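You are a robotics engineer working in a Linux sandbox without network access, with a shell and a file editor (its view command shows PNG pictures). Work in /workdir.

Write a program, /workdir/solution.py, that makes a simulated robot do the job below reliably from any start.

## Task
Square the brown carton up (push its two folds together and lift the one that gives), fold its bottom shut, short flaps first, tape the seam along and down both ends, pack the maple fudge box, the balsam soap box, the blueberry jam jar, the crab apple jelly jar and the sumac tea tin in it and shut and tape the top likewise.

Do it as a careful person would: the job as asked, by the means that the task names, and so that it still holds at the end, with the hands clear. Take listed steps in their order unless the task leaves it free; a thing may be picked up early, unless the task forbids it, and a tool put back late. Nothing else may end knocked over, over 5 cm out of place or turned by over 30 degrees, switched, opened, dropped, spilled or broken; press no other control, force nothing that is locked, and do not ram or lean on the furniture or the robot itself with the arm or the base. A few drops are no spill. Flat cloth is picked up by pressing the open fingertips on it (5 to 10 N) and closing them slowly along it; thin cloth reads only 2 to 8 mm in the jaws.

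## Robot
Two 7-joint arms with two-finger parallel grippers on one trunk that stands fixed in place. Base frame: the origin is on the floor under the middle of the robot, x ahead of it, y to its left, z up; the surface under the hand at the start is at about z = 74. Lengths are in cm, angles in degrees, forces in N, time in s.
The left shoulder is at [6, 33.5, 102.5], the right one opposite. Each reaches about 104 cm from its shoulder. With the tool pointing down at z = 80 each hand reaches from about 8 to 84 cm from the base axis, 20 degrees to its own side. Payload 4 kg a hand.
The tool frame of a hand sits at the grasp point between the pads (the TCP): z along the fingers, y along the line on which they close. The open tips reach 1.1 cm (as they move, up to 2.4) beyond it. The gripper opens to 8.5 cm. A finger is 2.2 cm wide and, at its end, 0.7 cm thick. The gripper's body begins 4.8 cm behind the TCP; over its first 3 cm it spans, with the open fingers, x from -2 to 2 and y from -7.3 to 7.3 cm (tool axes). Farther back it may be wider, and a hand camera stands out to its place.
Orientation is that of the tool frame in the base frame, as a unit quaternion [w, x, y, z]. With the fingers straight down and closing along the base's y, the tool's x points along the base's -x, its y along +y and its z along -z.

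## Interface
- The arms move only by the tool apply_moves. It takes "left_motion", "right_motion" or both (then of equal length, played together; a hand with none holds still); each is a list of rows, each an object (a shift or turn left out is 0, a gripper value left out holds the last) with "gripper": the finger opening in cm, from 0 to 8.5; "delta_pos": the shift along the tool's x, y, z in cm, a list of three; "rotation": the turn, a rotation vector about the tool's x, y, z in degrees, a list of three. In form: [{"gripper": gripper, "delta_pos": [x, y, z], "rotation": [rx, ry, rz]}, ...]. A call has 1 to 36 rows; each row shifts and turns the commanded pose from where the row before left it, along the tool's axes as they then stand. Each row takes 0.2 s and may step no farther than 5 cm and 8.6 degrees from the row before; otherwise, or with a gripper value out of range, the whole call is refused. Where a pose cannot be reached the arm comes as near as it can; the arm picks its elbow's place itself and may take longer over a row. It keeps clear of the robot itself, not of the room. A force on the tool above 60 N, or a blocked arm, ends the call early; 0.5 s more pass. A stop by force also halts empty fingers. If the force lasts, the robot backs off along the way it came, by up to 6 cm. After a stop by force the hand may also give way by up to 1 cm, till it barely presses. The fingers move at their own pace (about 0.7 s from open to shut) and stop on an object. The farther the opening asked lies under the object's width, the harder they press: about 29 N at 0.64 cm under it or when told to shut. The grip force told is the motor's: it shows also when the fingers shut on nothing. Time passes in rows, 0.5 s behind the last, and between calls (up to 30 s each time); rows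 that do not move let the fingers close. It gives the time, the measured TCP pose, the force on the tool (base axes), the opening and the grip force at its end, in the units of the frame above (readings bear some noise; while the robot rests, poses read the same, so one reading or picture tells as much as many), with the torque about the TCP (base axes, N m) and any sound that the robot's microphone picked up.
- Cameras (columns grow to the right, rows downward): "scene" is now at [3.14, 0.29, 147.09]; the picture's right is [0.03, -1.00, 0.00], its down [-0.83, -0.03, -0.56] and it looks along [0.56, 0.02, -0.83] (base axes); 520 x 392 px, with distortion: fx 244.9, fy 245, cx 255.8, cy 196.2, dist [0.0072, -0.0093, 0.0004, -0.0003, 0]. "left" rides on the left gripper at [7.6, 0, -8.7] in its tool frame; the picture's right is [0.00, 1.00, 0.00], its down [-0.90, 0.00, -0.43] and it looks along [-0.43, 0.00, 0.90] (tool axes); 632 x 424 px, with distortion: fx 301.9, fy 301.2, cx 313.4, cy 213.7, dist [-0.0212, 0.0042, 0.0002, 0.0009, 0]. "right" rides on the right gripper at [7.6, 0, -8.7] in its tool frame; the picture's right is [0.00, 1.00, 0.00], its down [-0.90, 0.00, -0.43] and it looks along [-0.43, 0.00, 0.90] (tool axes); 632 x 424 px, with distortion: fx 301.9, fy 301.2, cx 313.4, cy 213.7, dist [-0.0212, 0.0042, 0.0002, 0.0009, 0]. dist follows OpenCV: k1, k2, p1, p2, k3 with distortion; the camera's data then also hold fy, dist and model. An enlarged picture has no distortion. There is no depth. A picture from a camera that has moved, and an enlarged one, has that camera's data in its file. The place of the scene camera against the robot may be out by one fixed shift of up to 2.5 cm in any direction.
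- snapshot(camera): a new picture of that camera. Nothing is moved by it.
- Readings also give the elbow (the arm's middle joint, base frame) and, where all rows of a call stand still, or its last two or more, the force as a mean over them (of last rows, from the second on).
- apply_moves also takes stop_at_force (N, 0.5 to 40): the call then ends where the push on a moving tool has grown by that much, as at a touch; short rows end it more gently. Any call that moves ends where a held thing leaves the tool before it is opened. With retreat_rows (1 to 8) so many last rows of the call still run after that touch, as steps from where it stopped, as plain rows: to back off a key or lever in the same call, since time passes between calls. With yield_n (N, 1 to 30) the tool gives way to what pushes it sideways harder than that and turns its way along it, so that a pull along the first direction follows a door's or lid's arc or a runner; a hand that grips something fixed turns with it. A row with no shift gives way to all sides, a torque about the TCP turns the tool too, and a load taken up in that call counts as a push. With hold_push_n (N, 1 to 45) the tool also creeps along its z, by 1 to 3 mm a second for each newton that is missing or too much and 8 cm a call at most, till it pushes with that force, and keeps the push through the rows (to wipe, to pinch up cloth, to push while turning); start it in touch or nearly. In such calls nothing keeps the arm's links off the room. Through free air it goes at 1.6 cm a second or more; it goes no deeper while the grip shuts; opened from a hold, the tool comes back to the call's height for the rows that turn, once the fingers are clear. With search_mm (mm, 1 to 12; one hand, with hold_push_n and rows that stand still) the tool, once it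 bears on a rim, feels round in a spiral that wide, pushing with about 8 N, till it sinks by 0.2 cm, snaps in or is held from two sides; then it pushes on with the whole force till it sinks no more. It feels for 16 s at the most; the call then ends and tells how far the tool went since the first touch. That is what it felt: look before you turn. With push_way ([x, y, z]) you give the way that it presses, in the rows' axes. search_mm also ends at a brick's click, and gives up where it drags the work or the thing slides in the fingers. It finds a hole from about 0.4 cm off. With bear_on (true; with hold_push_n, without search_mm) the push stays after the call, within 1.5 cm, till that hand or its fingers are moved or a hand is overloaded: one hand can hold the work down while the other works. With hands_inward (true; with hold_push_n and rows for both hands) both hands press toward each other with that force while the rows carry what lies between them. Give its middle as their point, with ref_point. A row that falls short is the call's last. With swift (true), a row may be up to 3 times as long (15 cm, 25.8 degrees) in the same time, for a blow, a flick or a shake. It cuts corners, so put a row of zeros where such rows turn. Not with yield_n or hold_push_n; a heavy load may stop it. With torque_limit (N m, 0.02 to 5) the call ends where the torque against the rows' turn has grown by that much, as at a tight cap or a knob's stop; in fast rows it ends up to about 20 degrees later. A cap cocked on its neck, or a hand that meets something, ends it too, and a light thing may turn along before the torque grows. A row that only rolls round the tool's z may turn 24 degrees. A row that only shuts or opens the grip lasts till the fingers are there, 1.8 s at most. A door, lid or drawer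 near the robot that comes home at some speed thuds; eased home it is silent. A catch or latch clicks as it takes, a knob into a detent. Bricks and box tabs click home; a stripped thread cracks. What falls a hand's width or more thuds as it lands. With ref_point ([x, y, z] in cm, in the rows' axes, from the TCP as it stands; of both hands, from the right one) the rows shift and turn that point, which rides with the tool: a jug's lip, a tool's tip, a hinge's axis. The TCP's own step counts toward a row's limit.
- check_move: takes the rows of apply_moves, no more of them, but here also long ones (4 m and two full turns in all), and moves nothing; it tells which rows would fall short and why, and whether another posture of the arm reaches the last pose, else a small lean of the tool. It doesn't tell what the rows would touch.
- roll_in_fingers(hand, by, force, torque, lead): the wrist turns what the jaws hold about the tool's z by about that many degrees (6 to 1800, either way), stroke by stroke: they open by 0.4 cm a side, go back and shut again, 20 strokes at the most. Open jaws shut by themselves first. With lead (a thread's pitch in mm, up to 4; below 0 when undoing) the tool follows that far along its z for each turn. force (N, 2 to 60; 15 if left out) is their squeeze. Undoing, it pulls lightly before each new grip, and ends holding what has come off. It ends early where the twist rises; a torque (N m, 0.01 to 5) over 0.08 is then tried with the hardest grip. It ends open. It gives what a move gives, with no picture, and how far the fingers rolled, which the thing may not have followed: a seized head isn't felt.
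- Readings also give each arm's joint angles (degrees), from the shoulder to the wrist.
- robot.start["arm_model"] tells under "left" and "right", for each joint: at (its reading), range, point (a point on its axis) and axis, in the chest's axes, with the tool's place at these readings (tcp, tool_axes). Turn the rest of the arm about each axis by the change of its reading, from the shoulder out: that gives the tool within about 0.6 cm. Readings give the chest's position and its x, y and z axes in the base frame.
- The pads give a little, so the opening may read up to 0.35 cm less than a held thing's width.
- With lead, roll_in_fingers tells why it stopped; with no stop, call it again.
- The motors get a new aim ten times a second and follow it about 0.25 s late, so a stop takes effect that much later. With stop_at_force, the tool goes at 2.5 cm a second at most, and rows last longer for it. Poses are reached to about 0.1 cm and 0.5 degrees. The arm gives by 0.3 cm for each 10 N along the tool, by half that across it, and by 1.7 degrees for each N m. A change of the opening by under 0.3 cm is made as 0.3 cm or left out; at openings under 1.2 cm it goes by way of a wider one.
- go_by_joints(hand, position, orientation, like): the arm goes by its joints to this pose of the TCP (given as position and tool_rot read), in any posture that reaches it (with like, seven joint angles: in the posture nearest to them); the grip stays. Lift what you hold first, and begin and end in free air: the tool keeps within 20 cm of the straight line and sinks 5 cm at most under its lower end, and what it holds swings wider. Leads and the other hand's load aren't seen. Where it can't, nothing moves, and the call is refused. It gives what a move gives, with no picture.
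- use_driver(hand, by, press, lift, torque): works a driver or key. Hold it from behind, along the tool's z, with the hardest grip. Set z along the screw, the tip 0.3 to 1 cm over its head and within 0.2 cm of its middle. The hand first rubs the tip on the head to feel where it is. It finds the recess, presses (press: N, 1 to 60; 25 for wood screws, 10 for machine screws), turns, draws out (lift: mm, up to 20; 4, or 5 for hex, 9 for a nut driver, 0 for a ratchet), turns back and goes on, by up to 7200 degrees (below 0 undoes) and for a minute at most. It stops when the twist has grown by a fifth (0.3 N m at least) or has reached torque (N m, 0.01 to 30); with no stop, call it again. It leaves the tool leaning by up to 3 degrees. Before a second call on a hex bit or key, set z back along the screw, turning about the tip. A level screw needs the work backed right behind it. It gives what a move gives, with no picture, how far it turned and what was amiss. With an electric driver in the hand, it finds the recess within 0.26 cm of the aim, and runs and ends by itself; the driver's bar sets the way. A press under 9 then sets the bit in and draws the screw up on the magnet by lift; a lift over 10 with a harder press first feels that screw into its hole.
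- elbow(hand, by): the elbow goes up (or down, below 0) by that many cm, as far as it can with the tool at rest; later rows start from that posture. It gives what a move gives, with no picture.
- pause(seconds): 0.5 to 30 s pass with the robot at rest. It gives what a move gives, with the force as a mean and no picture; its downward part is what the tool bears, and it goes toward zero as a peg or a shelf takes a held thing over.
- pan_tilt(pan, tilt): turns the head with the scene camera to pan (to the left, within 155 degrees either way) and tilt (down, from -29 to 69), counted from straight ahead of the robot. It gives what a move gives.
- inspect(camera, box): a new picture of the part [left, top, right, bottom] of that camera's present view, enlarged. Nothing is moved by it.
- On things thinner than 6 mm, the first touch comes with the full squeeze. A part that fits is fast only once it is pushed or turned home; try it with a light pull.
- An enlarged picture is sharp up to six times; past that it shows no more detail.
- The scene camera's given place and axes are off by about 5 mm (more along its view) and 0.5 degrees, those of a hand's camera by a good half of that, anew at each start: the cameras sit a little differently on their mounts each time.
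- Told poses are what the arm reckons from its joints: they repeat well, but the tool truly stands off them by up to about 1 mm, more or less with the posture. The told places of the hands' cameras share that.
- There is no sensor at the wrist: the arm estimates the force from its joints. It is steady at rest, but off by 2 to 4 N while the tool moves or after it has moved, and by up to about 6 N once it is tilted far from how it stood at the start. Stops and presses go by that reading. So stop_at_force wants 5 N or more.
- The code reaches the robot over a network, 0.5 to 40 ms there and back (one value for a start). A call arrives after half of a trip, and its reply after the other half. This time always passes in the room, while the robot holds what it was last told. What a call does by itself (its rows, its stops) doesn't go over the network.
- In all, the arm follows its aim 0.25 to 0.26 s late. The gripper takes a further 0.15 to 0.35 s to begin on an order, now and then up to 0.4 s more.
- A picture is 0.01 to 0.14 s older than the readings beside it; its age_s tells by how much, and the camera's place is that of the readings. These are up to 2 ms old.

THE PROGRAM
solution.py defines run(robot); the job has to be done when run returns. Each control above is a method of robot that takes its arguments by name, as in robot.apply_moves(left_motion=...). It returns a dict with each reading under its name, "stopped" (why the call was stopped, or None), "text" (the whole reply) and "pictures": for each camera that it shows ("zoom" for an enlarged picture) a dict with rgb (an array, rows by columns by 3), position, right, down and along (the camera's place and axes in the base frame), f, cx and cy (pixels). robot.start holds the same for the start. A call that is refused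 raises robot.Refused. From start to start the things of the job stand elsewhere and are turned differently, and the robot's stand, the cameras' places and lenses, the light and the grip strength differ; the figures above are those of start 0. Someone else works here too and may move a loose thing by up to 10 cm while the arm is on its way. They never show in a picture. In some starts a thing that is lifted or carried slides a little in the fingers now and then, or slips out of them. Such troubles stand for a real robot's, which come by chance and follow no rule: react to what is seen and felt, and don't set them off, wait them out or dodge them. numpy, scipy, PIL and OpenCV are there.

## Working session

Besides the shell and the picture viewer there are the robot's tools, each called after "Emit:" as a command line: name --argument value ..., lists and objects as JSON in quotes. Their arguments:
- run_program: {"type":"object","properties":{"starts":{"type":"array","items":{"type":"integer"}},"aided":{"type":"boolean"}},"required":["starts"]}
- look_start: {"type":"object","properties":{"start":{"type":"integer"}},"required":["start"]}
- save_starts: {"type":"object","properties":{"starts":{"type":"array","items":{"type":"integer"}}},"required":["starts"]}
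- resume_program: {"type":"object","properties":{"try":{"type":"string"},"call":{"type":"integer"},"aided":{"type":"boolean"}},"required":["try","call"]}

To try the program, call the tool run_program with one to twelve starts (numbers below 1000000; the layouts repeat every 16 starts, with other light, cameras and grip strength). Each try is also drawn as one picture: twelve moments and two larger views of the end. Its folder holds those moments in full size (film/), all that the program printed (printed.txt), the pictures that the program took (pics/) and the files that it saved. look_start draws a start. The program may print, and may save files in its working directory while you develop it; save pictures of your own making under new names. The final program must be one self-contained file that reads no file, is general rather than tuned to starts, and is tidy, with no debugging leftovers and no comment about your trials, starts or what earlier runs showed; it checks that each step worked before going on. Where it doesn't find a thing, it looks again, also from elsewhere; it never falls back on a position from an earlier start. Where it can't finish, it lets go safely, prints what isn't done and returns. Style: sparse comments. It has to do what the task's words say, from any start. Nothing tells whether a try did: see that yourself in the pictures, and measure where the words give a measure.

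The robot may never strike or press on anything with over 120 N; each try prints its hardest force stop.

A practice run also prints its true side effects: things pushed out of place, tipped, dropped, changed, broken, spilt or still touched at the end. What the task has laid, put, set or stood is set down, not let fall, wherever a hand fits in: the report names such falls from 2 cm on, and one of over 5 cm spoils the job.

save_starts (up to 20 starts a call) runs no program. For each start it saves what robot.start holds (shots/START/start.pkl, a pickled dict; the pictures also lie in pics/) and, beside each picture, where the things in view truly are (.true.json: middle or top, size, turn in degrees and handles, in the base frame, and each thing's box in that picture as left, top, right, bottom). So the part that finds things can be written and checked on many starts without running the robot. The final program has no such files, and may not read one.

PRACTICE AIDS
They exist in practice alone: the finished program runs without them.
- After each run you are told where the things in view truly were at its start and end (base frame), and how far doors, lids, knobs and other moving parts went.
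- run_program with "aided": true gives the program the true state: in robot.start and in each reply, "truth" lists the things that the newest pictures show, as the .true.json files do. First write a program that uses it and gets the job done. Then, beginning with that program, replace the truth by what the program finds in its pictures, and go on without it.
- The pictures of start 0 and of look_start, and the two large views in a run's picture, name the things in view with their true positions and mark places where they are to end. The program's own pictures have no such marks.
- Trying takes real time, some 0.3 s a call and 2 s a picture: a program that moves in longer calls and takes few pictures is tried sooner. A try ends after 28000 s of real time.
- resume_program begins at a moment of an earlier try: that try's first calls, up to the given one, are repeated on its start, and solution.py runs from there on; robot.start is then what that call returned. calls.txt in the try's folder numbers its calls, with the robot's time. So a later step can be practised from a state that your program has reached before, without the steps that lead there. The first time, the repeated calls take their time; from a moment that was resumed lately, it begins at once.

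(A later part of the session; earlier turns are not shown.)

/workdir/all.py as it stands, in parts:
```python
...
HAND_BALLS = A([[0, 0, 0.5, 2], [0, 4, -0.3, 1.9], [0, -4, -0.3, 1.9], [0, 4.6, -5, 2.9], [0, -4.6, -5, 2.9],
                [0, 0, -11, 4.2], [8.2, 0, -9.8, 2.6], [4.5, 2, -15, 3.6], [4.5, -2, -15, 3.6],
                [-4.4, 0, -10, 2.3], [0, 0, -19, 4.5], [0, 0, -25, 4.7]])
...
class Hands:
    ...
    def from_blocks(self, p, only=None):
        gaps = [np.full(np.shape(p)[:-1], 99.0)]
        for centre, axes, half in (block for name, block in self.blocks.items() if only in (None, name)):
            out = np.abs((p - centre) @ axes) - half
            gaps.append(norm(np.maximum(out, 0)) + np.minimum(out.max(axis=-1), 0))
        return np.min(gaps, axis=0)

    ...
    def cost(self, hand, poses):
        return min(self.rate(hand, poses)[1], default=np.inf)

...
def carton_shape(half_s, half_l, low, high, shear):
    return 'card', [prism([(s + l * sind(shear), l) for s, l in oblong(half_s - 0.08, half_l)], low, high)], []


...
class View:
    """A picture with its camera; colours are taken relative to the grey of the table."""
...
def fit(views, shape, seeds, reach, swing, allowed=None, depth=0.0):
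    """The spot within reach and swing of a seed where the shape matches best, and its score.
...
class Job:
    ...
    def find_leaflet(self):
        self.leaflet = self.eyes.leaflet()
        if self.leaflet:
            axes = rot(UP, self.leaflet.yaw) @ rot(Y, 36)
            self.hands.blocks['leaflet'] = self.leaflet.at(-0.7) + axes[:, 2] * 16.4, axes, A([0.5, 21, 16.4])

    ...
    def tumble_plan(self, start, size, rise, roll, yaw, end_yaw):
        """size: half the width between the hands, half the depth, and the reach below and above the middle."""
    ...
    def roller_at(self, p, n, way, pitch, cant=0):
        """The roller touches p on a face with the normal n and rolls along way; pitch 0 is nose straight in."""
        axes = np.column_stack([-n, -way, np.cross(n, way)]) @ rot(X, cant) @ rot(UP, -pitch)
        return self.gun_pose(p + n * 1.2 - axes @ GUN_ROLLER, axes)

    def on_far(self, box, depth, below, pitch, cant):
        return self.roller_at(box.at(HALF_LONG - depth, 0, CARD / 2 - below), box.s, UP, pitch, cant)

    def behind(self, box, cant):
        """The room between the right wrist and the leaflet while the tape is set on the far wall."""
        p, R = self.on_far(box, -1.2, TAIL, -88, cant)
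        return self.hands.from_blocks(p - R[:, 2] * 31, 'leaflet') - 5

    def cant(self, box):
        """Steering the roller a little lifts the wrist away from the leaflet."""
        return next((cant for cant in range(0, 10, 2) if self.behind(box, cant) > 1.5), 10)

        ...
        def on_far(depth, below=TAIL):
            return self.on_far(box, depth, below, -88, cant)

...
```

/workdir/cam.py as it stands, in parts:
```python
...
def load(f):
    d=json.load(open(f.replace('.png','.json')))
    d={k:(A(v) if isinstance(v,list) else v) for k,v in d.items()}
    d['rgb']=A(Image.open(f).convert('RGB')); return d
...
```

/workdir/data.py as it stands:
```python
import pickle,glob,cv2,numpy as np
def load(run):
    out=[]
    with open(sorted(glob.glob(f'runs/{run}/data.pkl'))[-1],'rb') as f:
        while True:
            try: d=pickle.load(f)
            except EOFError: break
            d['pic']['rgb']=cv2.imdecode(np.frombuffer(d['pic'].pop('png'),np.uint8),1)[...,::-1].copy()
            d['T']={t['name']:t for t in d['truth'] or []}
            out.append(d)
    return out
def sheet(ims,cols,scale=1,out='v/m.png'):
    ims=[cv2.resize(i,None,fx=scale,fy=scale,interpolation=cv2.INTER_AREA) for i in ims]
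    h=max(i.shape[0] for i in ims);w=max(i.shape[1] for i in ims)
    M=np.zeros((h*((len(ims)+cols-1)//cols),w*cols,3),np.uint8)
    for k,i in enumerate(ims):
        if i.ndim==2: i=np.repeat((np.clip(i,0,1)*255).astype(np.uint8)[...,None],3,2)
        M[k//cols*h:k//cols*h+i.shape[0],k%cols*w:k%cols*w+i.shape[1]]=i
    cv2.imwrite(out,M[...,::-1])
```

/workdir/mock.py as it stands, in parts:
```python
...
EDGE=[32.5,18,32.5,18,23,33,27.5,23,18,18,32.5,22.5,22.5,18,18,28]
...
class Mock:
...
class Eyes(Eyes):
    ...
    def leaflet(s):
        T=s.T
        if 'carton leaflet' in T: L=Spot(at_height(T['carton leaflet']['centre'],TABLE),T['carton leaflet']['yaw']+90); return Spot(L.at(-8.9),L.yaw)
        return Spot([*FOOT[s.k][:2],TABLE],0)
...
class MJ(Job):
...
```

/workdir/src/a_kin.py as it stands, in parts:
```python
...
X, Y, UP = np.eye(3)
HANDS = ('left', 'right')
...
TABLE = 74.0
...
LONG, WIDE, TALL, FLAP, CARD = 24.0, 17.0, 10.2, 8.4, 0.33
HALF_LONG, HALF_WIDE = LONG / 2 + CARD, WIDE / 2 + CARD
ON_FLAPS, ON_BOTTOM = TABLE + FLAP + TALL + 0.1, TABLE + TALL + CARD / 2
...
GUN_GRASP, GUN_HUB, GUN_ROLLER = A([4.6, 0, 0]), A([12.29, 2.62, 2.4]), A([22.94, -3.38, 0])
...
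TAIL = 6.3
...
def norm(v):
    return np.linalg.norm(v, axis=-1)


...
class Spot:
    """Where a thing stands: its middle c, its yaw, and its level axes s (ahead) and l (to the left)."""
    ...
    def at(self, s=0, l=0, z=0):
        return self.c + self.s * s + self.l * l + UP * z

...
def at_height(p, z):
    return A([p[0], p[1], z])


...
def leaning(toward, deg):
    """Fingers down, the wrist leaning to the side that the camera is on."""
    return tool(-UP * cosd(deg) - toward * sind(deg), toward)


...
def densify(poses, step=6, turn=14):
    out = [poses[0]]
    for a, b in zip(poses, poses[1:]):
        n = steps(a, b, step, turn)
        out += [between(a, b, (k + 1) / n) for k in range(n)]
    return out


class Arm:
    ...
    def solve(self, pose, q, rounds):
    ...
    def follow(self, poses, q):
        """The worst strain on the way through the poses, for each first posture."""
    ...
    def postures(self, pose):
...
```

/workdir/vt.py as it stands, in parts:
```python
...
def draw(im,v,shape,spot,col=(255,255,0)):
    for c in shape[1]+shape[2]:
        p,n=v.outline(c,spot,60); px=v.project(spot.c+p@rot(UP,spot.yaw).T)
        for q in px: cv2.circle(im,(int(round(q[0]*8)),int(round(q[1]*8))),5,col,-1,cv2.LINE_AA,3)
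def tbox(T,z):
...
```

```bash
cd /workdir; grep -E "^X|gun_in_hand|PEEK|LEFT|left the" runs/054_start64/log.txt | cut -c1-130; tail -12 runs/054_start64/log.txt | cut -c1-150
```

```text
EYE 184 gun_in_hand [-0.12 -0.    0.26 -0.54] score 0.75
EYE 188 gun_in_hand [ 0.09 -0.   -0.13 -0.83] score 0.75
X free Tl -0.16 Fs -4.4 Fz -4.4 g2.20 
X set 1.25 Tl -0.81 Fs -0.1 Fz -5.0 g2.20 
X run Tl -0.73 Fs -0.5 Fz -5.3 g2.20 
X free Tl -0.18 Fs -4.0 Fz -5.5 g2.20 
X set 1.40 Tl -0.92 Fs 0.4 Fz -5.2 g2.20 
X run Tl -0.80 Fs -1.5 Fz -5.2 g2.20 rip, rip
X free Tl -0.12 Fs -4.4 Fz -3.6 g2.20 snap
X set 1.55 Tl -0.96 Fs 0.7 Fz -6.9 g2.24 
X run Tl -0.77 Fs -1.2 Fz -4.6 g2.24 rip
X free Tl -0.04 Fs -3.9 Fz -5.1 g2.20 snap
X set 1.70 Tl -1.00 Fs 0.5 Fz -5.7 g2.24 
X run Tl -0.86 Fs -1.2 Fz -4.8 g2.24 rip, rip
X free Tl -0.27 Fs -3.9 Fz -6.2 g2.20 snap
X set 2 Tl -1.00 Fs 0.7 Fz -3.6 g2.28 
X less 1.20 Tl -0.50 Fs -3.3 Fz -6.3 g2.24 
X run Tl -0.61 Fs -0.8 Fz -6.1 g2.24 
X free Tl -0.11 Fs -4.8 Fz -5.4 g2.20 
X set 2 Tl -0.93 Fs 0.0 Fz -4.9 g2.28 
X less 0.80 Tl -0.52 Fs -2.7 Fz -4.9 g2.20 
X run Tl -0.44 Fs -2.3 Fz -5.2 g2.20 
X free Tl -0.04 Fs -4.6 Fz -4.5 g2.20 
X set 2 Tl -0.99 Fs 0.0 Fz -4.1 g2.28 
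X less 0.50 Tl -0.33 Fs -3.4 Fz -5.3 g2.20 
X run Tl -0.37 Fs -2.7 Fz -6.9 g2.20 
X free Tl -0.23 Fs -4.3 Fz -5.6 g2.20 
X set 2 Tl -1.02 Fs 0.4 Fz -3.0 g2.28 
X skip Tl -0.16 Fs -4.0 Fz -6.2 g2.20 
X set 2 further up Tl -1.03 Fs 0.2 Fz -4.1 g2.28 rip
EYE 218 gun_in_hand [ 0.9  -0.   -0.59  2.4 ] score 0.75
219 t466 put_gun_back:1535 appl r[50.9,-39.5,107.0] F[-3,-2,-1] g0.0/19 stopped in row 5 (right hand): the held thing left the too
221 t467 back_off:335 appl l[38.0,-14.4,100.8] F[-1,-2,2] g6.1/0 stopped in row 5 (left hand): the held thing left the tool; the c
X skip Tl -0.16 Fs -4.0 Fz -6.2 g2.20 
216 t461 x_tape:1795 appl r[63.0,-8.7,110.6] F[0,-1,-4] g2.3/25  rip 
X set 2 further up Tl -1.03 Fs 0.2 Fz -4.1 g2.28 rip
217 t464 x_tape:1796 appl r[52.9,-28.6,114.8] F[-3,-2,-6] g2.2/24  snap 
EYE 218 gun_in_hand [ 0.9  -0.   -0.59  2.4 ] score 0.75
219 t466 put_gun_back:1535 appl r[50.9,-39.5,107.0] F[-3,-2,-1] g0.0/19 stopped in row 5 (right hand): the held thing left the tool; the commanded pos
STOP the tape gun slipped out
221 t467 back_off:335 appl l[38.0,-14.4,100.8] F[-1,-2,2] g6.1/0 stopped in row 5 (left hand): the held thing left the tool; the commanded pose is now
222 t468 back_off:335 appl l[38.0,-14.5,104.0] F[-3,-1,-1] g7.0/0   
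223 t469 back_off:331 appl r[50.9,-39.5,107.0] F[-4,-2,-2] g2.5/0   
224 t473 back_off:336 appl l[33.9,45.0,102.9] F[0,-1,1] g7.0/0   
225 t476 back_off:336 appl r[34.0,-45.0,103.0] F[0,-2,-1] g2.5/0   
```

```bash
cd /workdir
cat mock.py; cat mall.sh
```

```text
import sys,time,copy,vis0,traceback
src=''.join(open('src/'+f).read() for f in ('a_kin.py','b_hands.py','c_eyes.py','d_job.py'))
exec(compile(src,'all.py','exec')); open('all.py','w').write(src)
EDGE=[32.5,18,32.5,18,23,33,27.5,23,18,18,32.5,22.5,22.5,18,18,28]
FOOT={0:(85,-20,0),2:(85,-10,0),5:(78,-15,0),6:(73,-15,0),10:(83,-25,0),15:(77,-10,0)}
import json,os
LAY=json.load(open('layouts.json')) if os.path.exists('layouts.json') else {}
class Refused(Exception): pass
class Mock:
    Refused=Refused
    def __init__(s,k):
        s.k=k; s.start=vis0.start(k); s.arm={h:Arm(s.start,h) for h in HANDS}
        s.q={h:np.radians([s.start[h+'_joint angles']]) for h in HANDS}
        s.cmd={h:tuple(x[0] for x in s.arm[h].forward(s.q[h])[:2]) for h in HANDS}
        s.gap={h:8.5 for h in HANDS}; s.calls=0; s.shut={h:0 for h in HANDS}; s.rows=0; s.swings=0; s.log={}; s.worst={}; s.stage=''; s.job=None
    def reply(s,**kw):
        r={'stopped':None,'heard':'rip snap',**kw}
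        for h in HANDS:
            x,y,z,w=Rot.from_matrix(s.cmd[h][1]).as_quat()
            r.update({h+'_position':s.cmd[h][0].tolist(),h+'_tool_rot':[w,x,y,z],h+'_force':[0,0,0],h+'_torque':[0,0,0],h+'_finger_gap':s.gap[h]+0.2,h+'_grip_force':20*s.shut[h],h+'_joint angles':np.degrees(s.q[h][0]).tolist()})
        s.calls+=1
        return r
    def note(s,key,v):
        d=s.log.setdefault(s.stage,{}); d[key]=min(d.get(key,99),v)
    def watch(s):
        H=s.job.hands; B={h:H.balls(h,s.q[h])[0] for h in HANDS}
        G=norm(B['left'][:,None]-B['right'])-BALL_RADII-BALL_RADII[:,None]
        s.note('hands',min(G[:10].min(),G[:,:10].min())); G[:10]=99; G[:,:10]=99; s.note('arms',G.min())
        if G.min()<s.log[s.stage].get('arms',99)+1e-9: s.worst[s.stage]=(np.unravel_index(G.argmin(),G.shape),[f.lineno for f in traceback.extract_stack() if f.name in ('shut','tape','lock','square','tumble','pack')][-1:],{h:np.degrees(s.q[h][0]).round().astype(int).tolist() for h in HANDS})
        for h in HANDS:
            b=B[h]
            s.note('post',min((np.hypot(norm(b[:-2,:2]-f),np.maximum(b[:-2,2]-t,0))-r-BALL_RADII[:-2]).min() for f,t,r in POSTS))
            s.note('low',(b[5:,2]-BALL_RADII[5:]).min()-74)
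            s.note('room',np.degrees(np.minimum(s.q[h]-s.arm[h].low,s.arm[h].high-s.q[h])).min())
            s.note('-strain',-s.arm[h].strain(s.q[h])[0])
            if 'leaflet' in H.blocks:
                c,ax,hf=H.blocks['leaflet']; s.note('leaf',(norm(np.maximum(np.abs((b-c)@ax)-hf,0))-BALL_RADII).min())
    def apply_moves(s,left_motion=None,right_motion=None,**kw):
        M={h:m for h,m in (('left',left_motion),('right',right_motion)) if m}
        n=len(next(iter(M.values()))); assert n<=36
        for i in range(n):
            for h,m in M.items():
                r=m[i]; p,R=s.cmd[h]
                assert norm(A(r['delta_pos']))<=5 and norm(A(r['rotation']))<=8.6
                s.cmd[h]=p+R@r['delta_pos'],R@Rot.from_rotvec(np.radians(r['rotation'])).as_matrix()
                if 'gripper' in r: s.shut[h]=r['gripper']<s.gap[h]
                s.gap[h]=r.get('gripper',s.gap[h])
                s.q[h],ok=s.arm[h].solve(s.cmd[h],s.q[h],12)
                if not ok[0]:
                    print('   SHORT',s.stage,h,s.cmd[h][0].round(1),s.cmd[h][1][:,2].round(2),np.degrees(s.q[h][0]).round())
                    return s.reply(**{h+' hand out of reach':1})
            s.rows+=1
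            if i%2==0 or i==n-1: s.watch()
        return s.reply()
    def go_by_joints(s,hand,position,orientation,like):
        w,x,y,z=orientation; s.cmd[hand]=A(position),Rot.from_quat([x,y,z,w]).as_matrix()
        s.q[hand],ok=s.arm[hand].solve(s.cmd[hand],np.radians([like]),20); assert ok[0]
        s.swings+=1
        return s.reply()
class Eyes(Eyes):
    def __init__(s,robot,hands):
        super().__init__(robot,hands); s.k=robot.k; T=s.T=vis0.truth(s.k); s.T.update(LAY.get(str(s.k),{}))
        c=T['brown carton']; y0=c['yaw']+90
        front=Spot(at_height(c['centre'],TABLE),y0); s.F=Spot(front.at(l=-8.5),y0)
        if 'red tape gun' in T: g=Spot(at_height(T['red tape gun']['centre'],GUN_LEVEL),T['red tape gun']['yaw'])
        else: g=Spot(at_height(front.c+[3,-42,0],GUN_LEVEL),y0+5)
        s.G=Spot(g.at(-8.5,-2.0),g.yaw)
    def face(s,p): pass
    def from_hand(s,h): pass
    def sure(s,f,l=0): return s.F
    def flat_from_above(s,depth=0): return s.F
    def leaflet(s):
        T=s.T
        if 'carton leaflet' in T: L=Spot(at_height(T['carton leaflet']['centre'],TABLE),T['carton leaflet']['yaw']+90); return Spot(L.at(-8.9),L.yaw)
        return Spot([*FOOT[s.k][:2],TABLE],0)
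    def borders(s,th): return Spot([EDGE[s.k],0,TABLE],0),Spot([0,LEFT[s.k],TABLE],-90)
    def goods(s,g): return g if g is not GOODS else {n:Spot(at_height(s.T[n]['centre'],TABLE),s.T[n]['yaw']) for n in GOODS}
    def good(s,n,g): return g[n]
    def flat(s,p): return p
    def gun(s,p): return p
    def gun_from_above(s): return s.G
    def carton(s,p,*a): return p
    def gun_in_hand(s): return np.zeros(4)
    def between_fingers(s,*a): pass
    def in_carton(s,*a): pass
def fit(*a,**k): return None
LEFT=[47,36,58,58,42,52,58,52,42,52,42,58,42,42,42,45]
class MJ(Job):
    def expect(s,ok,t,k=Trouble):
        if 'reach' in t or 'free place' in t or 'tape does' in t or 'packed' in t: Job.expect(s,ok,t)
    def shift_flat(s,by): s.eyes.F=Spot(s.flat.at(l=by),s.flat.yaw); s.moved.append('flat+%.1f'%by); Job.shift_flat(s,by)
    def feel_wall(s,pose_at,sign): s.hands.go(right=pose_at(0)); return 0
    def set_aside(s,n):
        a=s.goods[n].c; Job.set_aside(s,n); s.moved.append('%s%s>%s'%(n[:4],a[:2].round().astype(int).tolist(),s.goods[n].c[:2].round().astype(int).tolist()))
def why(H,hand,poses):
    for n in range(1,len(poses)+1):
        if not len(H.rate(hand,poses[:n])[0]):
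            return '%s pose %d/%d %s z%s x%s alone:%d'%(hand,n,len(poses),poses[n-1][0].round(1),poses[n-1][1][:,2].round(2),poses[n-1][1][:,0].round(2),len(H.rate(hand,poses[n-1:n])[0]))
    return hand+' reachable; cost %.1f'%H.cost(hand,poses)
def best(s,options):
    try: return Job.best(s,options)
    except Trouble:
        for o in options[:6]: print('      ',*[why(s.hands,h,o[h]) for h in HANDS if h in o])
        raise
MJ.best=best
_travel=Hands.travel
def travel(s,hand,poses,gap=None):
    try: return _travel(s,hand,poses,gap)
    except Trouble:
        print('      ',why(s,hand,poses),'clear',s.clearance(hand,s.rate(hand,poses)[0][:4]).round(1) if len(s.rate(hand,poses)[0]) else '',s.clearance(hand,s.joints(hand)[None])); raise
Hands.travel=travel
if __name__=='__main__':
  for k in map(int,sys.argv[1:]):
    r=Mock(k); j=r.job=MJ(r); j.moved=[]; t0=time.time(); res='ok'
    for name,step in j.steps():
        r.stage=name
        try: step()
        except Trouble as t: res='FAIL %s: %s'%(name,t); break
    print(k,res,'work',j.work.c[:2].round(1),round(j.work.yaw),'calls',r.calls,'rows',r.rows,'swings',r.swings,'T~%d'%(r.rows*0.2+r.swings*4.5+(r.calls-r.swings)*0.6),'cpu %.0f'%(time.time()-t0),*j.moved)
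    lim={'hands':-2.5,'arms':1,'post':3,'low':6,'-strain':-99,'room':5,'leaf':2}
    for st,d in r.log.items():
        bad={a:round(float(v),1) for a,v in d.items() if v<lim[a]}
        if bad: print('    ',st,bad,*([[int(i) for i in r.worst[st][0]],r.worst[st][1],r.worst[st][2]] if 'arms' in bad and os.environ.get('V') else []))
(python3 mock.py 0 1 2 3 4 5 6 7 > /tmp/a.txt & python3 mock.py 8 9 10 11 12 13 14 15 > /tmp/b.txt; wait; cat /tmp/a.txt /tmp/b.txt)
```

```bash
cd /workdir && cat > t_pitch.py <<'E'
import sys
from mock import *
def setup(k):
    r=Mock(k); j=r.job=MJ(r); j.find_leaflet(); j.edge=EDGE[k]; return j
def test(j,x,y,yaw,p):
    H=j.hands; worst=0; room=99
    for z in (ON_FLAPS,ON_BOTTOM):
        box=Spot([x,y,z],yaw); top=box.at(z=CARD/2); s=box.s; far,near=top+s*HALF_LONG,top-s*HALF_LONG
        c=j.cant(box)
        way=[j.on_far(box,-1.4,-2,-88,c),j.on_far(box,-1.3,TAIL,-88,c),j.on_far(box,2,0,-82,0),j.roller_at(far,UP,-s,-35),j.roller_at(near,UP,-s,-52),
             j.roller_at(near-s*1.6+UP*.6,-s,-UP,p),j.roller_at(near-s*1.5-UP*1.5,-s,-UP,p),j.roller_at(near+s*.5-UP*TAIL,-s,-UP,p),j.roller_at(near-s*1-UP*TAIL,-s,-UP,p)]
        q=H.arm['right'].postures(way[0])
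        worst=max(worst,H.arm['right'].follow(way,q).min() if len(q) else np.inf)
        for P,R in way[-4:]:
            b=np.vstack([HAND_BALLS,[[-10,0,0,1.8],[-6,0,0,1.8]]]); w=P+b[:,:3]@R.T
            room=min(room,(np.hypot(norm(w[:,:2]-[6,-33.5]),np.maximum(w[:,2]-103,0))-5-b[:,3]).min())
    return worst,room
if __name__=='__main__':
  for k in range(16):
    j=setup(k); nearest=np.clip(j.edge+15.5,39.5,51)
    for x in np.linspace(max(47,nearest),nearest,16):
        W=Spot([x,-12+0.35*(48-x),TABLE],15.5+1.1*(48-x))
        if j.behind(Spot(at_height(W.c,ON_BOTTOM),W.yaw),0)>2.5: break
    print(k,'edge',j.edge,'foot',j.leaflet.c[:2].round(0),round(j.leaflet.yaw),'x %.1f'%x,'behind %.1f'%j.behind(Spot(at_height(W.c,ON_BOTTOM),W.yaw),0),*['p%d:%.1f/%.1f'%(p,*test(j,x,W.c[1],W.yaw,p)) for p in (10,20,30,42)])
E
OMP_NUM_THREADS=1 python3 t_pitch.py
```

```text
0 edge 32.5 foot [ 85. -20.] 0 x 48.0 behind 15.7 p10:3.0/2.0 p20:1.7/3.6 p30:1.1/5.8 p42:0.4/8.9
1 edge 18 foot [ 69. -33.] 0 x 47.0 behind 3.2 p10:3.4/1.3 p20:1.8/2.9 p30:1.2/5.1 p42:0.4/8.2
2 edge 32.5 foot [ 85. -10.] 0 x 48.0 behind 16.6 p10:3.0/2.0 p20:1.7/3.6 p30:1.1/5.8 p42:0.4/8.9
3 edge 18 foot [ 71. -13.] -4 x 47.0 behind 3.9 p10:3.4/1.3 p20:1.8/2.9 p30:1.2/5.1 p42:0.4/8.2
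4 edge 23 foot [ 74. -22.] -8 x 47.0 behind 6.1 p10:3.4/1.3 p20:1.8/2.9 p30:1.2/5.1 p42:0.4/8.2
5 edge 33 foot [ 78. -15.] 0 x 48.5 behind 9.9 p10:2.9/2.3 p20:1.7/3.9 p30:1.0/6.1 p42:0.3/9.2
6 edge 27.5 foot [ 73. -15.] 0 x 47.0 behind 6.5 p10:3.4/1.3 p20:1.8/2.9 p30:1.2/5.1 p42:0.4/8.2
7 edge 23 foot [ 74. -18.] 0 x 47.0 behind 7.3 p10:3.4/1.3 p20:1.8/2.9 p30:1.2/5.1 p42:0.4/8.2
8 edge 18 foot [ 68. -35.] -6 x 47.0 behind 2.7 p10:3.4/1.3 p20:1.8/2.9 p30:1.2/5.1 p42:0.4/8.2
9 edge 18 foot [ 63. -16.] -16 x 39.5 behind -1.0 p10:6.5/-3.1 p20:5.4/-1.6 p30:3.0/0.5 p42:1.3/3.6
10 edge 32.5 foot [ 83. -25.] 0 x 48.0 behind 14.1 p10:3.1/2.0 p20:1.7/3.6 p30:1.1/5.8 p42:0.4/8.9
11 edge 22.5 foot [ 69. -15.] 5 x 47.0 behind 4.5 p10:3.5/1.3 p20:1.8/2.9 p30:1.2/5.1 p42:0.4/8.2
12 edge 22.5 foot [63. -3.] -6 x 47.0 behind 5.8 p10:3.4/1.3 p20:1.8/2.9 p30:1.2/5.1 p42:0.4/8.2
13 edge 18 foot [ 70. -11.] 3 x 47.0 behind 5.6 p10:3.4/1.3 p20:1.8/2.9 p30:1.2/5.1 p42:0.4/8.2
14 edge 18 foot [ 64. -23.] -15 x 39.5 behind 1.3 p10:6.5/-3.1 p20:5.3/-1.6 p30:2.9/0.5 p42:1.3/3.6
15 edge 28 foot [ 77. -10.] 0 x 47.0 behind 10.5 p10:3.4/1.3 p20:1.8/2.9 p30:1.2/5.1 p42:0.4/8.2
```

```bash
cd /workdir && cat > t_pitch2.py <<'E'
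from t_pitch import *
k=int(sys.argv[1]); j=setup(k); out=[]
j.cant=lambda box: next((c for c in range(0,14,2) if j.behind(box,c)>1.5),14)
for x in (40,42,44,46):
  for y in (-13,-10,-7,-4):
    for yaw in (14,18,22,26):
        b=Spot([x,y,ON_BOTTOM],yaw); c=j.cant(b)
        if j.behind(b,c)<1: continue
        p,R=j.on_far(b,-1.4,TAIL,-88,c); axes=R@leaning(X,0).T
        roll=p+axes@(GUN_HUB-GUN_GRASP-UP*2.4)
        gun=min(j.hands.from_blocks(roll,'leaflet')-5.4,(j.hands.from_blocks(p+HAND_BALLS[:,:3]@R.T,'leaflet')-HAND_BALLS[:,3]).min())
        s,r=test(j,x,y,yaw,24)
        if np.isfinite(s): out.append((s+max(0,2-r),x,y,yaw,c,round(s,1),round(r,1),round(gun,1)))
for o in sorted(out)[:10]: print(k,*o[1:])
E
export OMP_NUM_THREADS=1; (python3 t_pitch2.py 9 > /tmp/a.txt & python3 t_pitch2.py 14 > /tmp/b.txt; wait; echo k x y yaw cant strain colroom leafroom; cat /tmp/a.txt /tmp/b.txt); grep -E "leaflet" runs/049_start57/log.txt | head -2; grep -E "lay_tape|feel_wall" runs/049_start57/log.txt | sed -n '1,3p;40,42p' | cut -c1-100
```

```text
k x y yaw cant strain colroom leafroom
9 46 -7 26 14 0.2 3.3 3.7
9 46 -4 26 14 0.6 6.1 4.4
9 44 -7 26 12 0.7 2.6 4.4
9 46 -7 22 14 1.3 5.2 3.9
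9 44 -10 22 12 1.2 1.9 3.9
9 44 -4 26 12 1.4 5.3 5.1
9 42 -7 26 10 1.5 2.3 5.1
9 44 -10 26 14 0.2 -0.2 4.6
9 46 -10 18 14 2.7 3.5 3.2
9 44 -13 18 14 1.7 1.0 4.1
14 46 -7 26 12 0.2 3.3 4.9
14 46 -10 22 12 0.5 2.4 4.5
14 46 -4 26 10 0.6 6.1 4.7
14 44 -7 26 8 0.7 2.6 4.8
14 46 -13 18 12 0.9 1.8 4.1
14 46 -7 22 10 1.2 5.2 4.3
14 44 -10 22 8 1.2 1.9 4.4
14 44 -4 26 6 1.4 5.3 4.5
14 42 -7 26 4 1.5 2.3 4.6
14 46 -10 26 12 0.2 0.7 4.3
EYE 7 leaflet ([61.2, -16.1, 74.0], -15) score 0.66
EYE 22 leaflet ([62.9, -15.7, 74.0], -15) score 0.56
151 t326 lay_tape:1571 appl r[57.1,-1.2,113.0] F[-5,2,-4] g2.2/29   
153 t328 lay_tape:1573 appl r[56.9,-1.2,104.8] F[-5,1,-3] g2.2/30   
154 t328 feel_wall:1545 appl r[56.7,-1.4,104.7] F[-4,0,-4] g2.2/29   
375 t819 lay_tape:1575 appl r[58.9,-0.2,101.0] F[-1,4,-3] g2.3/30  rip, snap, rip, rip 
376 t825 lay_tape:1579 appl r[43.5,-7.3,102.2] F[-4,3,1] g2.2/29  rip 
378 t828 lay_tape:1582 appl r[35.2,-11.1,102.2] F[-3,2,3] g2.2/30  rip, rip 
```

```bash
cd /workdir && grep -E "gun_in_hand" runs/049_start57/log.txt | cut -c1-60 | tail -9; cat > t_pitch2.py <<'E'
from t_pitch import *
p=int(sys.argv[1]); j=setup(0); j.cant=lambda b:0
for x in (40,43,46,49):
  for y in (-11,-8,-5,-2):
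    print('p',p,'x',x,'y',y,*['%d:%4.1f/%4.1f'%(yaw,*test(j,x,y,yaw,p)) for yaw in (18,22,26,30,34)])
E
export OMP_NUM_THREADS=1; (python3 t_pitch2.py 14 > /tmp/a.txt & python3 t_pitch2.py 22 > /tmp/b.txt; wait; cat /tmp/a.txt /tmp/b.txt)
```

```text
EYE 188 gun_in_hand [-0.18 -0.    0.4  -0.48] score 0.70
EYE 362 gun_in_hand [-0.3  -0.    0.45  0.21] score 0.72
EYE 365 gun_in_hand [-0.35 -0.    0.55 -0.53] score 0.72
EYE 367 gun_in_hand [-0.35 -0.    0.5  -0.18] score 0.72
EYE 377 gun_in_hand [-0.22 -0.    0.36  0.75] score 0.72
EYE 383 gun_in_hand [-0.25 -0.    0.38  0.39] score 0.72
EYE 386 gun_in_hand [-0.19 -0.    0.4   0.37] score 0.72
EYE 399 gun_in_hand [-0.16 -0.    0.49 -0.28] score 0.72
EYE 401 gun_in_hand [-0.15 -0.    0.46 -0.28] score 0.72
p 14 x 40 y -11 18: inf/-4.3 22: 6.9/-3.3 26: 1.2/-1.4 30: 0.2/-4.3 34: 0.2/-6.2
p 14 x 40 y -8 18: inf/-1.9 22: inf/-2.5 26: 4.8/-1.6 30: 0.9/-1.7 34: 0.2/-4.6
p 14 x 40 y -5 18: inf/-0.2 22: inf/-0.4 26: inf/-0.6 30: 1.8/ 0.4 34: 0.4/-1.6
p 14 x 40 y -2 18: inf/ 0.5 22: inf/ 2.0 26: inf/ 1.4 30: 6.4/ 1.5 34: 1.0/ 1.3
p 14 x 43 y -11 18: 9.7/-1.5 22: 1.7/-0.3 26: 0.4/-2.6 30: 0.2/-5.0 34: 0.7/-4.3
p 14 x 43 y -8 18: inf/-0.0 22: 6.9/ 0.2 26: 1.1/ 0.4 30: 0.2/-2.1 34: 0.7/-3.6
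p 14 x 43 y -5 18: inf/ 2.2 22: inf/ 1.7 26: 3.2/ 2.1 30: 0.6/ 0.8 34: 0.7/-1.2
p 14 x 43 y -2 18: inf/ 3.3 22: inf/ 3.8 26: 7.7/ 3.6 30: 1.2/ 3.8 34: 0.8/ 1.6
p 14 x 46 y -11 18: 3.3/ 1.4 22: 0.6/ 0.1 26: 0.5/-2.0 30: 1.5/-2.7 34: inf/-1.4
p 14 x 46 y -8 18: 9.1/ 2.4 22: 1.4/ 3.1 26: 0.4/ 0.8 30: 1.7/-0.8 34: inf/-1.1
p 14 x 46 y -5 18: inf/ 4.2 22: 4.7/ 4.2 26: 0.7/ 3.7 30: 7.1/ 1.7 34: inf/ 0.6
p 14 x 46 y -2 18: inf/ 6.2 22: 8.9/ 5.9 26: 1.4/ 6.1 30: inf/ 4.5 34: inf/ 2.9
p 14 x 49 y -11 18: 0.9/ 3.3 22: 0.9/ 1.2 26: inf/ 0.0 30: inf/ 0.2 34: inf/ 1.6
p 14 x 49 y -8 18: 1.8/ 5.1 22: 0.8/ 3.9 26: inf/ 2.2 30: inf/ 1.4 34: inf/ 1.8
p 14 x 49 y -5 18: 6.2/ 6.6 22: 1.4/ 6.7 26: inf/ 4.7 30: inf/ 3.4 34: inf/ 3.0
p 14 x 49 y -2 18:10.0/ 8.4 22:10.8/ 8.3 26: inf/ 7.4 30: inf/ 5.8 34: inf/ 4.8
p 22 x 40 y -11 18: inf/-2.9 22: 5.6/-2.0 26: 1.0/-1.5 30: 0.2/-4.3 34: 0.1/-6.1
p 22 x 40 y -8 18: inf/-0.8 22: inf/-1.1 26: 3.4/-0.2 30: 0.7/-1.3 34: 0.1/-3.7
p 22 x 40 y -5 18: inf/ 1.1 22: inf/ 0.8 26: 8.8/ 0.8 30: 1.5/ 1.7 34: 0.3/-0.7
p 22 x 40 y -2 18: inf/ 1.7 22: inf/ 3.2 26: inf/ 2.7 30: 4.3/ 3.0 34: 0.8/ 2.3
p 22 x 43 y -11 18: 8.0/-0.1 22: 1.4/ 0.7 26: 0.3/-1.8 30: 0.2/-3.5 34: 0.7/-3.1
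p 22 x 43 y -8 18: inf/ 1.3 22: 5.0/ 1.6 26: 0.9/ 1.2 30: 0.2/-0.9 34: 0.6/-2.0
p 22 x 43 y -5 18: inf/ 3.4 22:10.1/ 3.1 26: 1.7/ 3.5 30: 0.4/ 1.9 34: 0.6/ 0.3
p 22 x 43 y -2 18: inf/ 4.6 22: inf/ 5.1 26: 5.3/ 5.0 30: 0.9/ 4.8 34: 0.8/ 3.0
p 22 x 46 y -11 18: 1.8/ 2.8 22: 0.4/ 1.2 26: 0.5/-0.5 30: 1.5/-1.0 34: inf/-0.1
p 22 x 46 y -8 18: 6.8/ 3.8 22: 1.1/ 4.0 26: 0.4/ 2.0 30: 1.7/ 0.7 34: inf/ 0.6
p 22 x 46 y -5 18: inf/ 5.5 22: 2.4/ 5.6 26: 0.5/ 4.8 30: 7.1/ 3.1 34: inf/ 2.2
p 22 x 46 y -2 18: inf/ 7.5 22: 6.2/ 7.3 26: 1.0/ 7.5 30: inf/ 5.8 34: inf/ 4.5
p 22 x 49 y -11 18: 0.6/ 4.4 22: 0.9/ 2.6 26: inf/ 1.7 30: inf/ 1.8 34: inf/ 2.9
p 22 x 49 y -8 18: 1.4/ 6.6 22: 0.8/ 5.2 26: inf/ 3.7 30: inf/ 3.1 34: inf/ 3.4
p 22 x 49 y -5 18: 3.5/ 7.9 22: 1.4/ 7.9 26: inf/ 6.1 30: inf/ 5.0 34: inf/ 4.7
p 22 x 49 y -2 18: 6.9/ 9.7 22:10.8/ 9.7 26: inf/ 8.7 30: inf/ 7.3 34: inf/ 6.5
```

```bash
cd /workdir && for s in 57 60 64 65; do echo == $s; grep -E " tumble:" runs/049_start$s/log.txt | grep -E " l\[.* r\[" | sed -E 's/ appl//; s/l\[[^]]*\]//; s/r\[[^]]*\]//; s/the commanded pose is now.*//; s/the held thing left the tool/LEFT/' | cut -c1-120; done; cat runs/04[69]*/log.txt | grep "left the tool" | awk '{print $3}' | sed 's/:.*//' | sort | uniq -c
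```

```text
== 57
99 t197 tumble:1315  F[0,2,1] g6.0/0  F[-1,1,1] g6.0/0   
102 t200 tumble:1318  F[-2,12,3] g6.1/1  F[-2,-8,-1] g6.1/1   
103 t207 tumble:1322  F[-1,14,0] g6.2/3  F[-4,-9,1] g6.2/4   
104 t208 tumble:1322  F[-1,14,1] g6.2/4  F[-4,-9,1] g6.2/3   
105 t210 tumble:1323  F[0,15,7] g6.2/6  F[-4,-10,8] g6.2/6   
106 t211 tumble:1324  F[-3,3,1] g6.0/0  F[-3,3,0] g6.0/0 stopped in row 3 (right hand): LEFT; 
107 t212 tumble:1324  F[-2,3,2] g6.0/0  F[-4,3,1] g6.0/0   
108 t213 tumble:1325  F[-2,3,0] g6.0/0  F[-3,3,0] g6.0/0   
206 t425 tumble:1315  F[-1,2,0] g6.0/0  F[-2,2,-1] g6.1/0   
209 t428 tumble:1318  F[-3,12,4] g6.1/2  F[0,-10,1] g6.1/1   
210 t436 tumble:1322  F[-2,16,1] g6.2/4  F[-4,-10,-1] g6.2/4   
211 t442 tumble:1322  F[-1,15,0] g6.1/3  F[-3,-10,0] g6.2/3   
212 t443 tumble:1323  F[0,14,4] g6.1/3  F[-4,-11,0] g6.2/3   
213 t444 tumble:1324  F[0,0,0] g6.0/0  F[-3,2,0] g6.0/0 stopped in row 3 (left hand): LEFT; 
214 t446 tumble:1324  F[-1,3,1] g6.0/0  F[-3,1,0] g6.0/0   
215 t447 tumble:1325  F[0,2,0] g6.0/0  F[-2,2,0] g6.0/0   
== 60
80 t162 tumble:1315  F[-1,-3,-2] g6.0/0  F[-1,0,1] g6.0/0   
83 t164 tumble:1318  F[0,9,-1] g6.0/2  F[-1,-11,1] g6.0/1   
84 t172 tumble:1322  F[4,8,-4] g6.1/3  F[-3,-12,2] g6.0/3   
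85 t172 tumble:1322  F[4,8,-4] g6.1/4  F[-3,-12,2] g6.0/3   
86 t174 tumble:1323  F[4,10,2] g6.2/4  F[-4,-12,9] g6.1/5   
87 t175 tumble:1324  F[1,-1,-3] g6.0/0  F[-2,0,2] g6.0/0 stopped in row 3 (right hand): LEFT; 
88 t176 tumble:1324  F[1,-2,-6] g6.0/0  F[-2,0,0] g6.0/0   
89 t177 tumble:1325  F[3,-2,-3] g6.0/0  F[-1,0,1] g6.0/0   
220 t439 tumble:1315  F[0,-1,-2] g6.0/0  F[0,0,1] g6.1/0   
223 t442 tumble:1318  F[-1,9,0] g6.0/1  F[0,-12,1] g6.1/3   
224 t450 tumble:1322  F[-1,10,-8] g6.0/4  F[0,-12,2] g6.0/3   
225 t455 tumble:1322  F[2,1,-5] g5.9/0  F[-3,-7,1] g6.0/1 stopped in row 20 (left hand): LEFT; 
== 64
135 t271 tumble:1315  F[0,0,-1] g6.0/0  F[-1,-2,-1] g6.0/0   
138 t273 tumble:1318  F[-2,10,2] g6.1/2  F[0,-10,-1] g6.0/1   
139 t281 tumble:1322  F[0,9,0] g6.1/3  F[-3,-14,-1] g6.1/2   
140 t282 tumble:1322  F[0,9,0] g6.1/3  F[-3,-14,-1] g6.2/3   
141 t283 tumble:1323  F[-1,8,3] g6.2/5  F[-5,-14,5] g6.2/5   
142 t284 tumble:1324  F[-2,-1,0] g6.0/0  F[-2,-3,-1] g6.0/0 stopped in row 3 (left hand): LEFT; 
143 t285 tumble:1324  F[-1,-2,-2] g6.0/0  F[-4,-1,-1] g6.0/0   
144 t286 tumble:1325  F[-1,-3,-2] g6.0/0  F[-4,-3,-1] g6.0/0   
273 t543 tumble:1315  F[1,-1,0] g6.1/0  F[-1,-1,-1] g6.0/0   
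276 t546 tumble:1318  F[-4,8,3] g6.1/2  F[-1,-12,-1] g6.1/1   
277 t554 tumble:1322  F[-2,9,-3] g6.2/4  F[-4,-13,-2] g6.2/4   
278 t560 tumble:1322  F[-2,8,-2] g6.1/2  F[-1,-12,-2] g6.1/2   
279 t561 tumble:1323  F[-3,9,3] g6.1/2  F[-2,-12,1] g6.1/2   
280 t562 tumble:1324  F[0,-2,-1] g6.0/0  F[-4,-1,-1] g6.0/0 stopped in row 4 (left hand): LEFT; 
281 t563 tumble:1324  F[0,-2,-1] g6.0/0  F[-3,-2,0] g6.0/0   
282 t564 tumble:1325  F[0,-1,-1] g6.0/0  F[-3,-2,0] g6.0/0   
== 65
134 t302 tumble:1315  F[-2,1,0] g6.0/0  F[2,2,-1] g6.0/0   
137 t304 tumble:1318  F[-3,12,4] g6.0/2  F[0,-12,-2] g6.0/1   
138 t312 tumble:1322  F[-1,12,0] g6.1/3  F[-1,-11,-1] g6.1/3   
139 t312 tumble:1322  F[-1,12,0] g6.1/3  F[-1,-11,-1] g6.1/3   
140 t314 tumble:1323  F[-2,12,4] g6.1/4  F[-2,-12,3] g6.1/3   
141 t315 tumble:1324  F[-3,1,0] g6.0/0  F[-1,2,-1] g6.0/0 stopped in row 4 (right hand): LEFT; 
142 t316 tumble:1324  F[-3,1,0] g6.0/0  F[1,0,-1] g6.0/0   
143 t317 tumble:1325  F[-2,1,0] g6.0/0  F[0,2,-3] g6.0/0   
245 t543 tumble:1315  F[-3,0,0] g6.0/0  F[0,-1,0] g6.1/0   
248 t545 tumble:1318  F[-5,10,1] g6.0/0  F[5,-9,-3] g6.1/1   
249 t553 tumble:1322  F[-3,13,-2] g6.1/4  F[1,-10,-3] g6.0/3   
250 t559 tumble:1322  F[-6,10,-1] g6.0/2  F[3,-11,-2] g6.0/2   
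251 t560 tumble:1323  F[-4,9,4] g6.1/3  F[2,-10,0] g6.0/2   
252 t561 tumble:1324  F[-1,1,0] g6.0/0  F[0,2,0] g5.9/0 stopped in row 4 (right hand): LEFT; 
253 t562 tumble:1324  F[-1,2,0] g6.0/0  F[-1,1,-2] g5.9/0   
254 t563 tumble:1325  F[-2,1,-1] g6.0/0  F[-1,1,-4] g5.9/0   
      7 lay_tape
     15 lock
      1 move
      4 place
      8 shut
      7 tape
     11 tumble
```

```bash
cd /workdir && ./lg 049_start60 213 232 220; grep -E "^(224|225) " runs/049_start60/calls.txt | cut -c1-200; grep "^225 " runs/049_start60/log.txt | cut -c100-500; cat > /tmp/t.py <<'E'
from mock import *
import pickle
st=pickle.load(open('runs/049_start60/state7.pkl','rb'))
r=Mock(12); j=r.job=MJ(r)
j.work=Spot(*st['job']['work'][1:]); box=Spot([46.8,-11.7,ON_FLAPS],14)
size = HALF_WIDE, HALF_LONG, TALL / 2 + FLAP + 0.1, TALL / 2 + CARD / 2
for roll in (180,-180):
  for yaw in (j.work.yaw,5):
    o=j.tumble_plan(box,size,-2,roll,5,yaw); print(roll,yaw,[round(j.hands.cost(h,o[h]),1) for h in HANDS], o['left'][-4][0].round(1))
E
OMP_NUM_THREADS=1 PYTHONPATH=. python3 /tmp/t.py
```

```text
213 t412 tumble:1314 l[34.0,45.0,103.0] F[1,-2,-2] g6.0/0   
214 t417 tumble:1314 go_b l[63.3,41.6,110.6] F[2,0,-3] g6.0/0   q[-9,8,-9,111,66,16,-6] 
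215 t423 tumble:1314 go_b l[43.1,2.6,97.6] F[2,0,-2] g6.0/0   q[18,16,-4,114,133,-38,88] 
216 t425 tumble:1314 r[34.1,-45.0,103.0] F[0,0,-1] g6.1/0   
217 t428 tumble:1314 go_b r[61.3,-61.3,113.9] F[-2,-1,0] g6.1/0   q[-42,13,-23,100,51,20,60] 
218 t431 tumble:1314 go_b r[74.3,-37.1,115.3] F[-1,0,0] g6.1/0   q[-30,23,-16,94,101,-28,93] 
219 t434 tumble:1314 go_b r[50.5,-26.0,97.6] F[-1,1,1] g6.1/0   q[-16,33,-6,86,151,-79,125] 
220 t439 tumble:1315 l[43.5,1.3,87.5] F[0,-1,-2] g6.0/0 r[50.1,-24.5,87.5] F[0,0,1] g6.1/0   
EYE 222 carton [46.8,-11.7] 14 err [0.11,0.08,-0.0] -2.6 score 0.39
223 t442 tumble:1318 l[44.4,-1.2,87.6] F[-1,9,0] g6.0/1 r[49.5,-22.2,87.6] F[0,-12,1] g6.1/3   
224 t450 tumble:1322 l[44.3,-1.2,88.1] F[-1,10,-8] g6.0/4 r[46.1,-22.5,88.4] F[0,-12,2] g6.0/3   
225 t455 tumble:1322 l[45.5,-0.7,85.9] F[2,1,-5] g5.9/0 r[47.5,-22.7,86.1] F[-3,-7,1] g6.0/1 stopped in row 20 (left hand): LEFT; 
227 t457 back_off:335 l[45.2,1.0,98.0] F[3,-1,-6] g5.9/0   
228 t459 back_off:335 r[47.4,-24.5,98.2] F[-2,-1,0] g5.9/0   
229 t464 back_off:336 go_b l[57.8,38.1,98.8] F[1,-1,-2] g5.9/0   q[-61,26,-65,115,51,20,69] 
230 t468 back_off:336 go_b l[34.0,45.0,103.0] F[1,0,-2] g5.9/0   q[-94,11,-80,107,11,71,149] 
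231 t472 back_off:336 go_b r[69.3,-40.5,100.6] F[-1,1,1] g5.9/0   q[-39,34,-17,105,86,-39,37] 
232 t475 back_off:336 go_b r[61.2,-55.5,101.6] F[-2,1,-1] g5.9/0   q[-67,29,-56,106,55,18,87] 
224 449.9 s apply_moves
225 454.8 s apply_moves
topped in row 20 (left hand): the held thing left the tool; the commanded pose is now the measured one  Traceback (most recent call last):
  File "/tmp/t.py", line 1, in <module>
    from mock import *
  File "/workdir/mock.py", line 1, in <module>
    import sys,time,copy,vis0,traceback
  File "/workdir/vis0.py", line 1, in <module>
    import json,glob,pickle,numpy as np,cv2
ModuleNotFoundError: No module named 'cv2'
```

```bash
cd /workdir && cat >> /tmp/t.py <<'E'
for h,q in (('left',[18,16,-4,114,133,-38,88]),('right',[-16,33,-6,86,151,-79,125])):
  for roll in (180,-180):
    o=j.tumble_plan(box,size,-2,roll,5,j.work.yaw); Q=np.radians([q]); out=[]
    for pose in densify(o[h][:-3],2,5):
        Q2,ok=j.hands.arm[h].solve(pose,Q,10); out.append((int(np.degrees(np.abs(Q2-Q).max())),ok[0],int(np.degrees(Q2[0,5])))); Q=Q2
    print(h,roll,all(o[1] for o in out),[o[0] for o in out[-30:]],[o[2] for o in out[-30::3]])
E
cp /tmp/t.py t_tmp.py; OMP_NUM_THREADS=1 python3 t_tmp.py
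```

```text
180 16.6 [np.float64(1.4), np.float64(0.8)] [44.  -1.7 83.8]
180 5 [np.float64(1.3), np.float64(0.8)] [46.1 -1.3 83.8]
-180 16.6 [np.float64(2.6), np.float64(0.4)] [44.  -1.7 83.8]
-180 5 [np.float64(2.6), np.float64(0.4)] [46.1 -1.3 83.8]
left 180 True [4, 4, 4, 5, 5, 5, 5, 5, 5, 2, 2, 2, 2, 2, 2, 2, 3, 3, 3, 4, 4, 5, 5, 6, 7, 8, 10, 19, 13, 9] [-60, -60, -60, -58, -56, -52, -47, -39, -28, -22]
left -180 False [155, 86, 31, 93, 70, 4, 2, 1, 1, 1, 1, 2, 2, 2, 3, 5, 9, 42, 6, 4, 2, 2, 2, 2, 1, 1, 1, 2, 2, 3] [-117, -117, -117, -117, -117, -117, -117, -117, -117, -117]
right 180 True [4, 3, 4, 4, 5, 4, 4, 4, 4, 2, 2, 2, 2, 2, 3, 3, 3, 3, 3, 3, 3, 4, 4, 4, 4, 4, 4, 4, 4, 4] [-94, -96, -98, -99, -96, -93, -90, -87, -85, -87]
right -180 False [2, 2, 2, 2, 2, 2, 2, 3, 3, 4, 4, 4, 4, 4, 4, 5, 2, 1, 1, 1, 1, 1, 1, 1, 1, 1, 1, 7, 8, 5] [-64, -69, -76, -88, -101, -116, -117, -117, -117, -117]
```

```bash
cd /workdir && cat > t_box.py <<'E'
from vt import *
import pickle
def cases(runs):
    for run in runs:
        D=load(run); st=pickle.load(open(f'runs/{run}/state1.pkl','rb'))['eyes']
        steps=sorted((pickle.load(open(f,'rb'))['calls'],int(f.split('state')[1][:-4])) for f in __import__('glob').glob(f'runs/{run}/state*.pkl'))
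        Z=[d for d in D if d['kind']=='carton']
        for a,b in zip(Z[::2],Z[1::2]):
            step=[s for c,s in steps if c<b['call']][-1]
            if step==4: continue
            z=ON_FLAPS if step<8 else ON_BOTTOM; top=z+(CARD/2 if step==7 else FLAP)
            t=tbox(b['T'],z) if 'brown carton' in b['T'] else None
            if t: yield run,b['call'],step,View(a['pic'],st['shift']['scene'],st['turn']),View(b['pic'],st['shift']['scene'],st['turn']),b,t,top
if __name__=='__main__':
    ims=[]
    for run,call,step,va,v,d,t,top in cases(['049_start64','049_start60']):
        if (run[-2:],call) in (('64',290),('64',265),('60',104),('64',378)):
            W=[x for n,x in d['T'].items() if 'wall' in n]
            shapes=[carton_shape(HALF_LONG,HALF_WIDE,TABLE-t.c[2],top-t.c[2],sh) for sh in range(-6,7,2)]
            fs=[fit([v],s,[t],1.5,3) for s in shapes]
            print(run,call,[(round(f[1],2),round(f[0].yaw-t.yaw,1)) for f in fs],[(x['name'][13:],x['now']) for x in W])
            k=int(np.argmax([f[1] for f in fs])); im=d['pic']['rgb'].copy()
            draw(im,v,shapes[k],fs[k][0]); draw(im,v,shapes[3],t,(0,255,255)); ims.append(im)
    sheet(ims,2,1)
E
OMP_NUM_THREADS=1 python3 t_box.py
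```

```text
049_start64 265 [(np.float32(0.4), -1.1), (np.float32(0.43), -1.6), (np.float32(0.46), -1.4), (np.float32(0.49), -2.9), (np.float32(0.5), -1.1), (np.float32(0.43), -0.8), (np.float32(0.36), -3.4)] [('back wall', 92.3), ('right wall', 87.7)]
049_start64 290 [(np.float32(0.49), -1.0), (np.float32(0.47), -3.6), (np.float32(0.45), -4.8), (np.float32(0.4), -1.6), (np.float32(0.37), -1.5), (np.float32(0.31), -3.7), (np.float32(0.3), -1.2)] [('left wall', 87.7), ('back wall', 92.3)]
049_start64 378 [(np.float32(0.51), -1.3), (np.float32(0.48), -2.1), (np.float32(0.42), -2.5), (np.float32(0.41), -2.2), (np.float32(0.37), -1.5), (np.float32(0.35), -2.6), (np.float32(0.33), -2.7)] [('back wall', 92.3), ('left wall', 87.7), ('right wall', 87.7)]
049_start60 104 [(np.float32(0.31), -0.6), (np.float32(0.34), -0.8), (np.float32(0.36), -1.1), (np.float32(0.38), -1.8), (np.float32(0.45), -2.5), (np.float32(0.44), -2.4), (np.float32(0.39), -2.6)] [('back wall', 95.0), ('right wall', 85.0), ('left wall', 85.0)]
```

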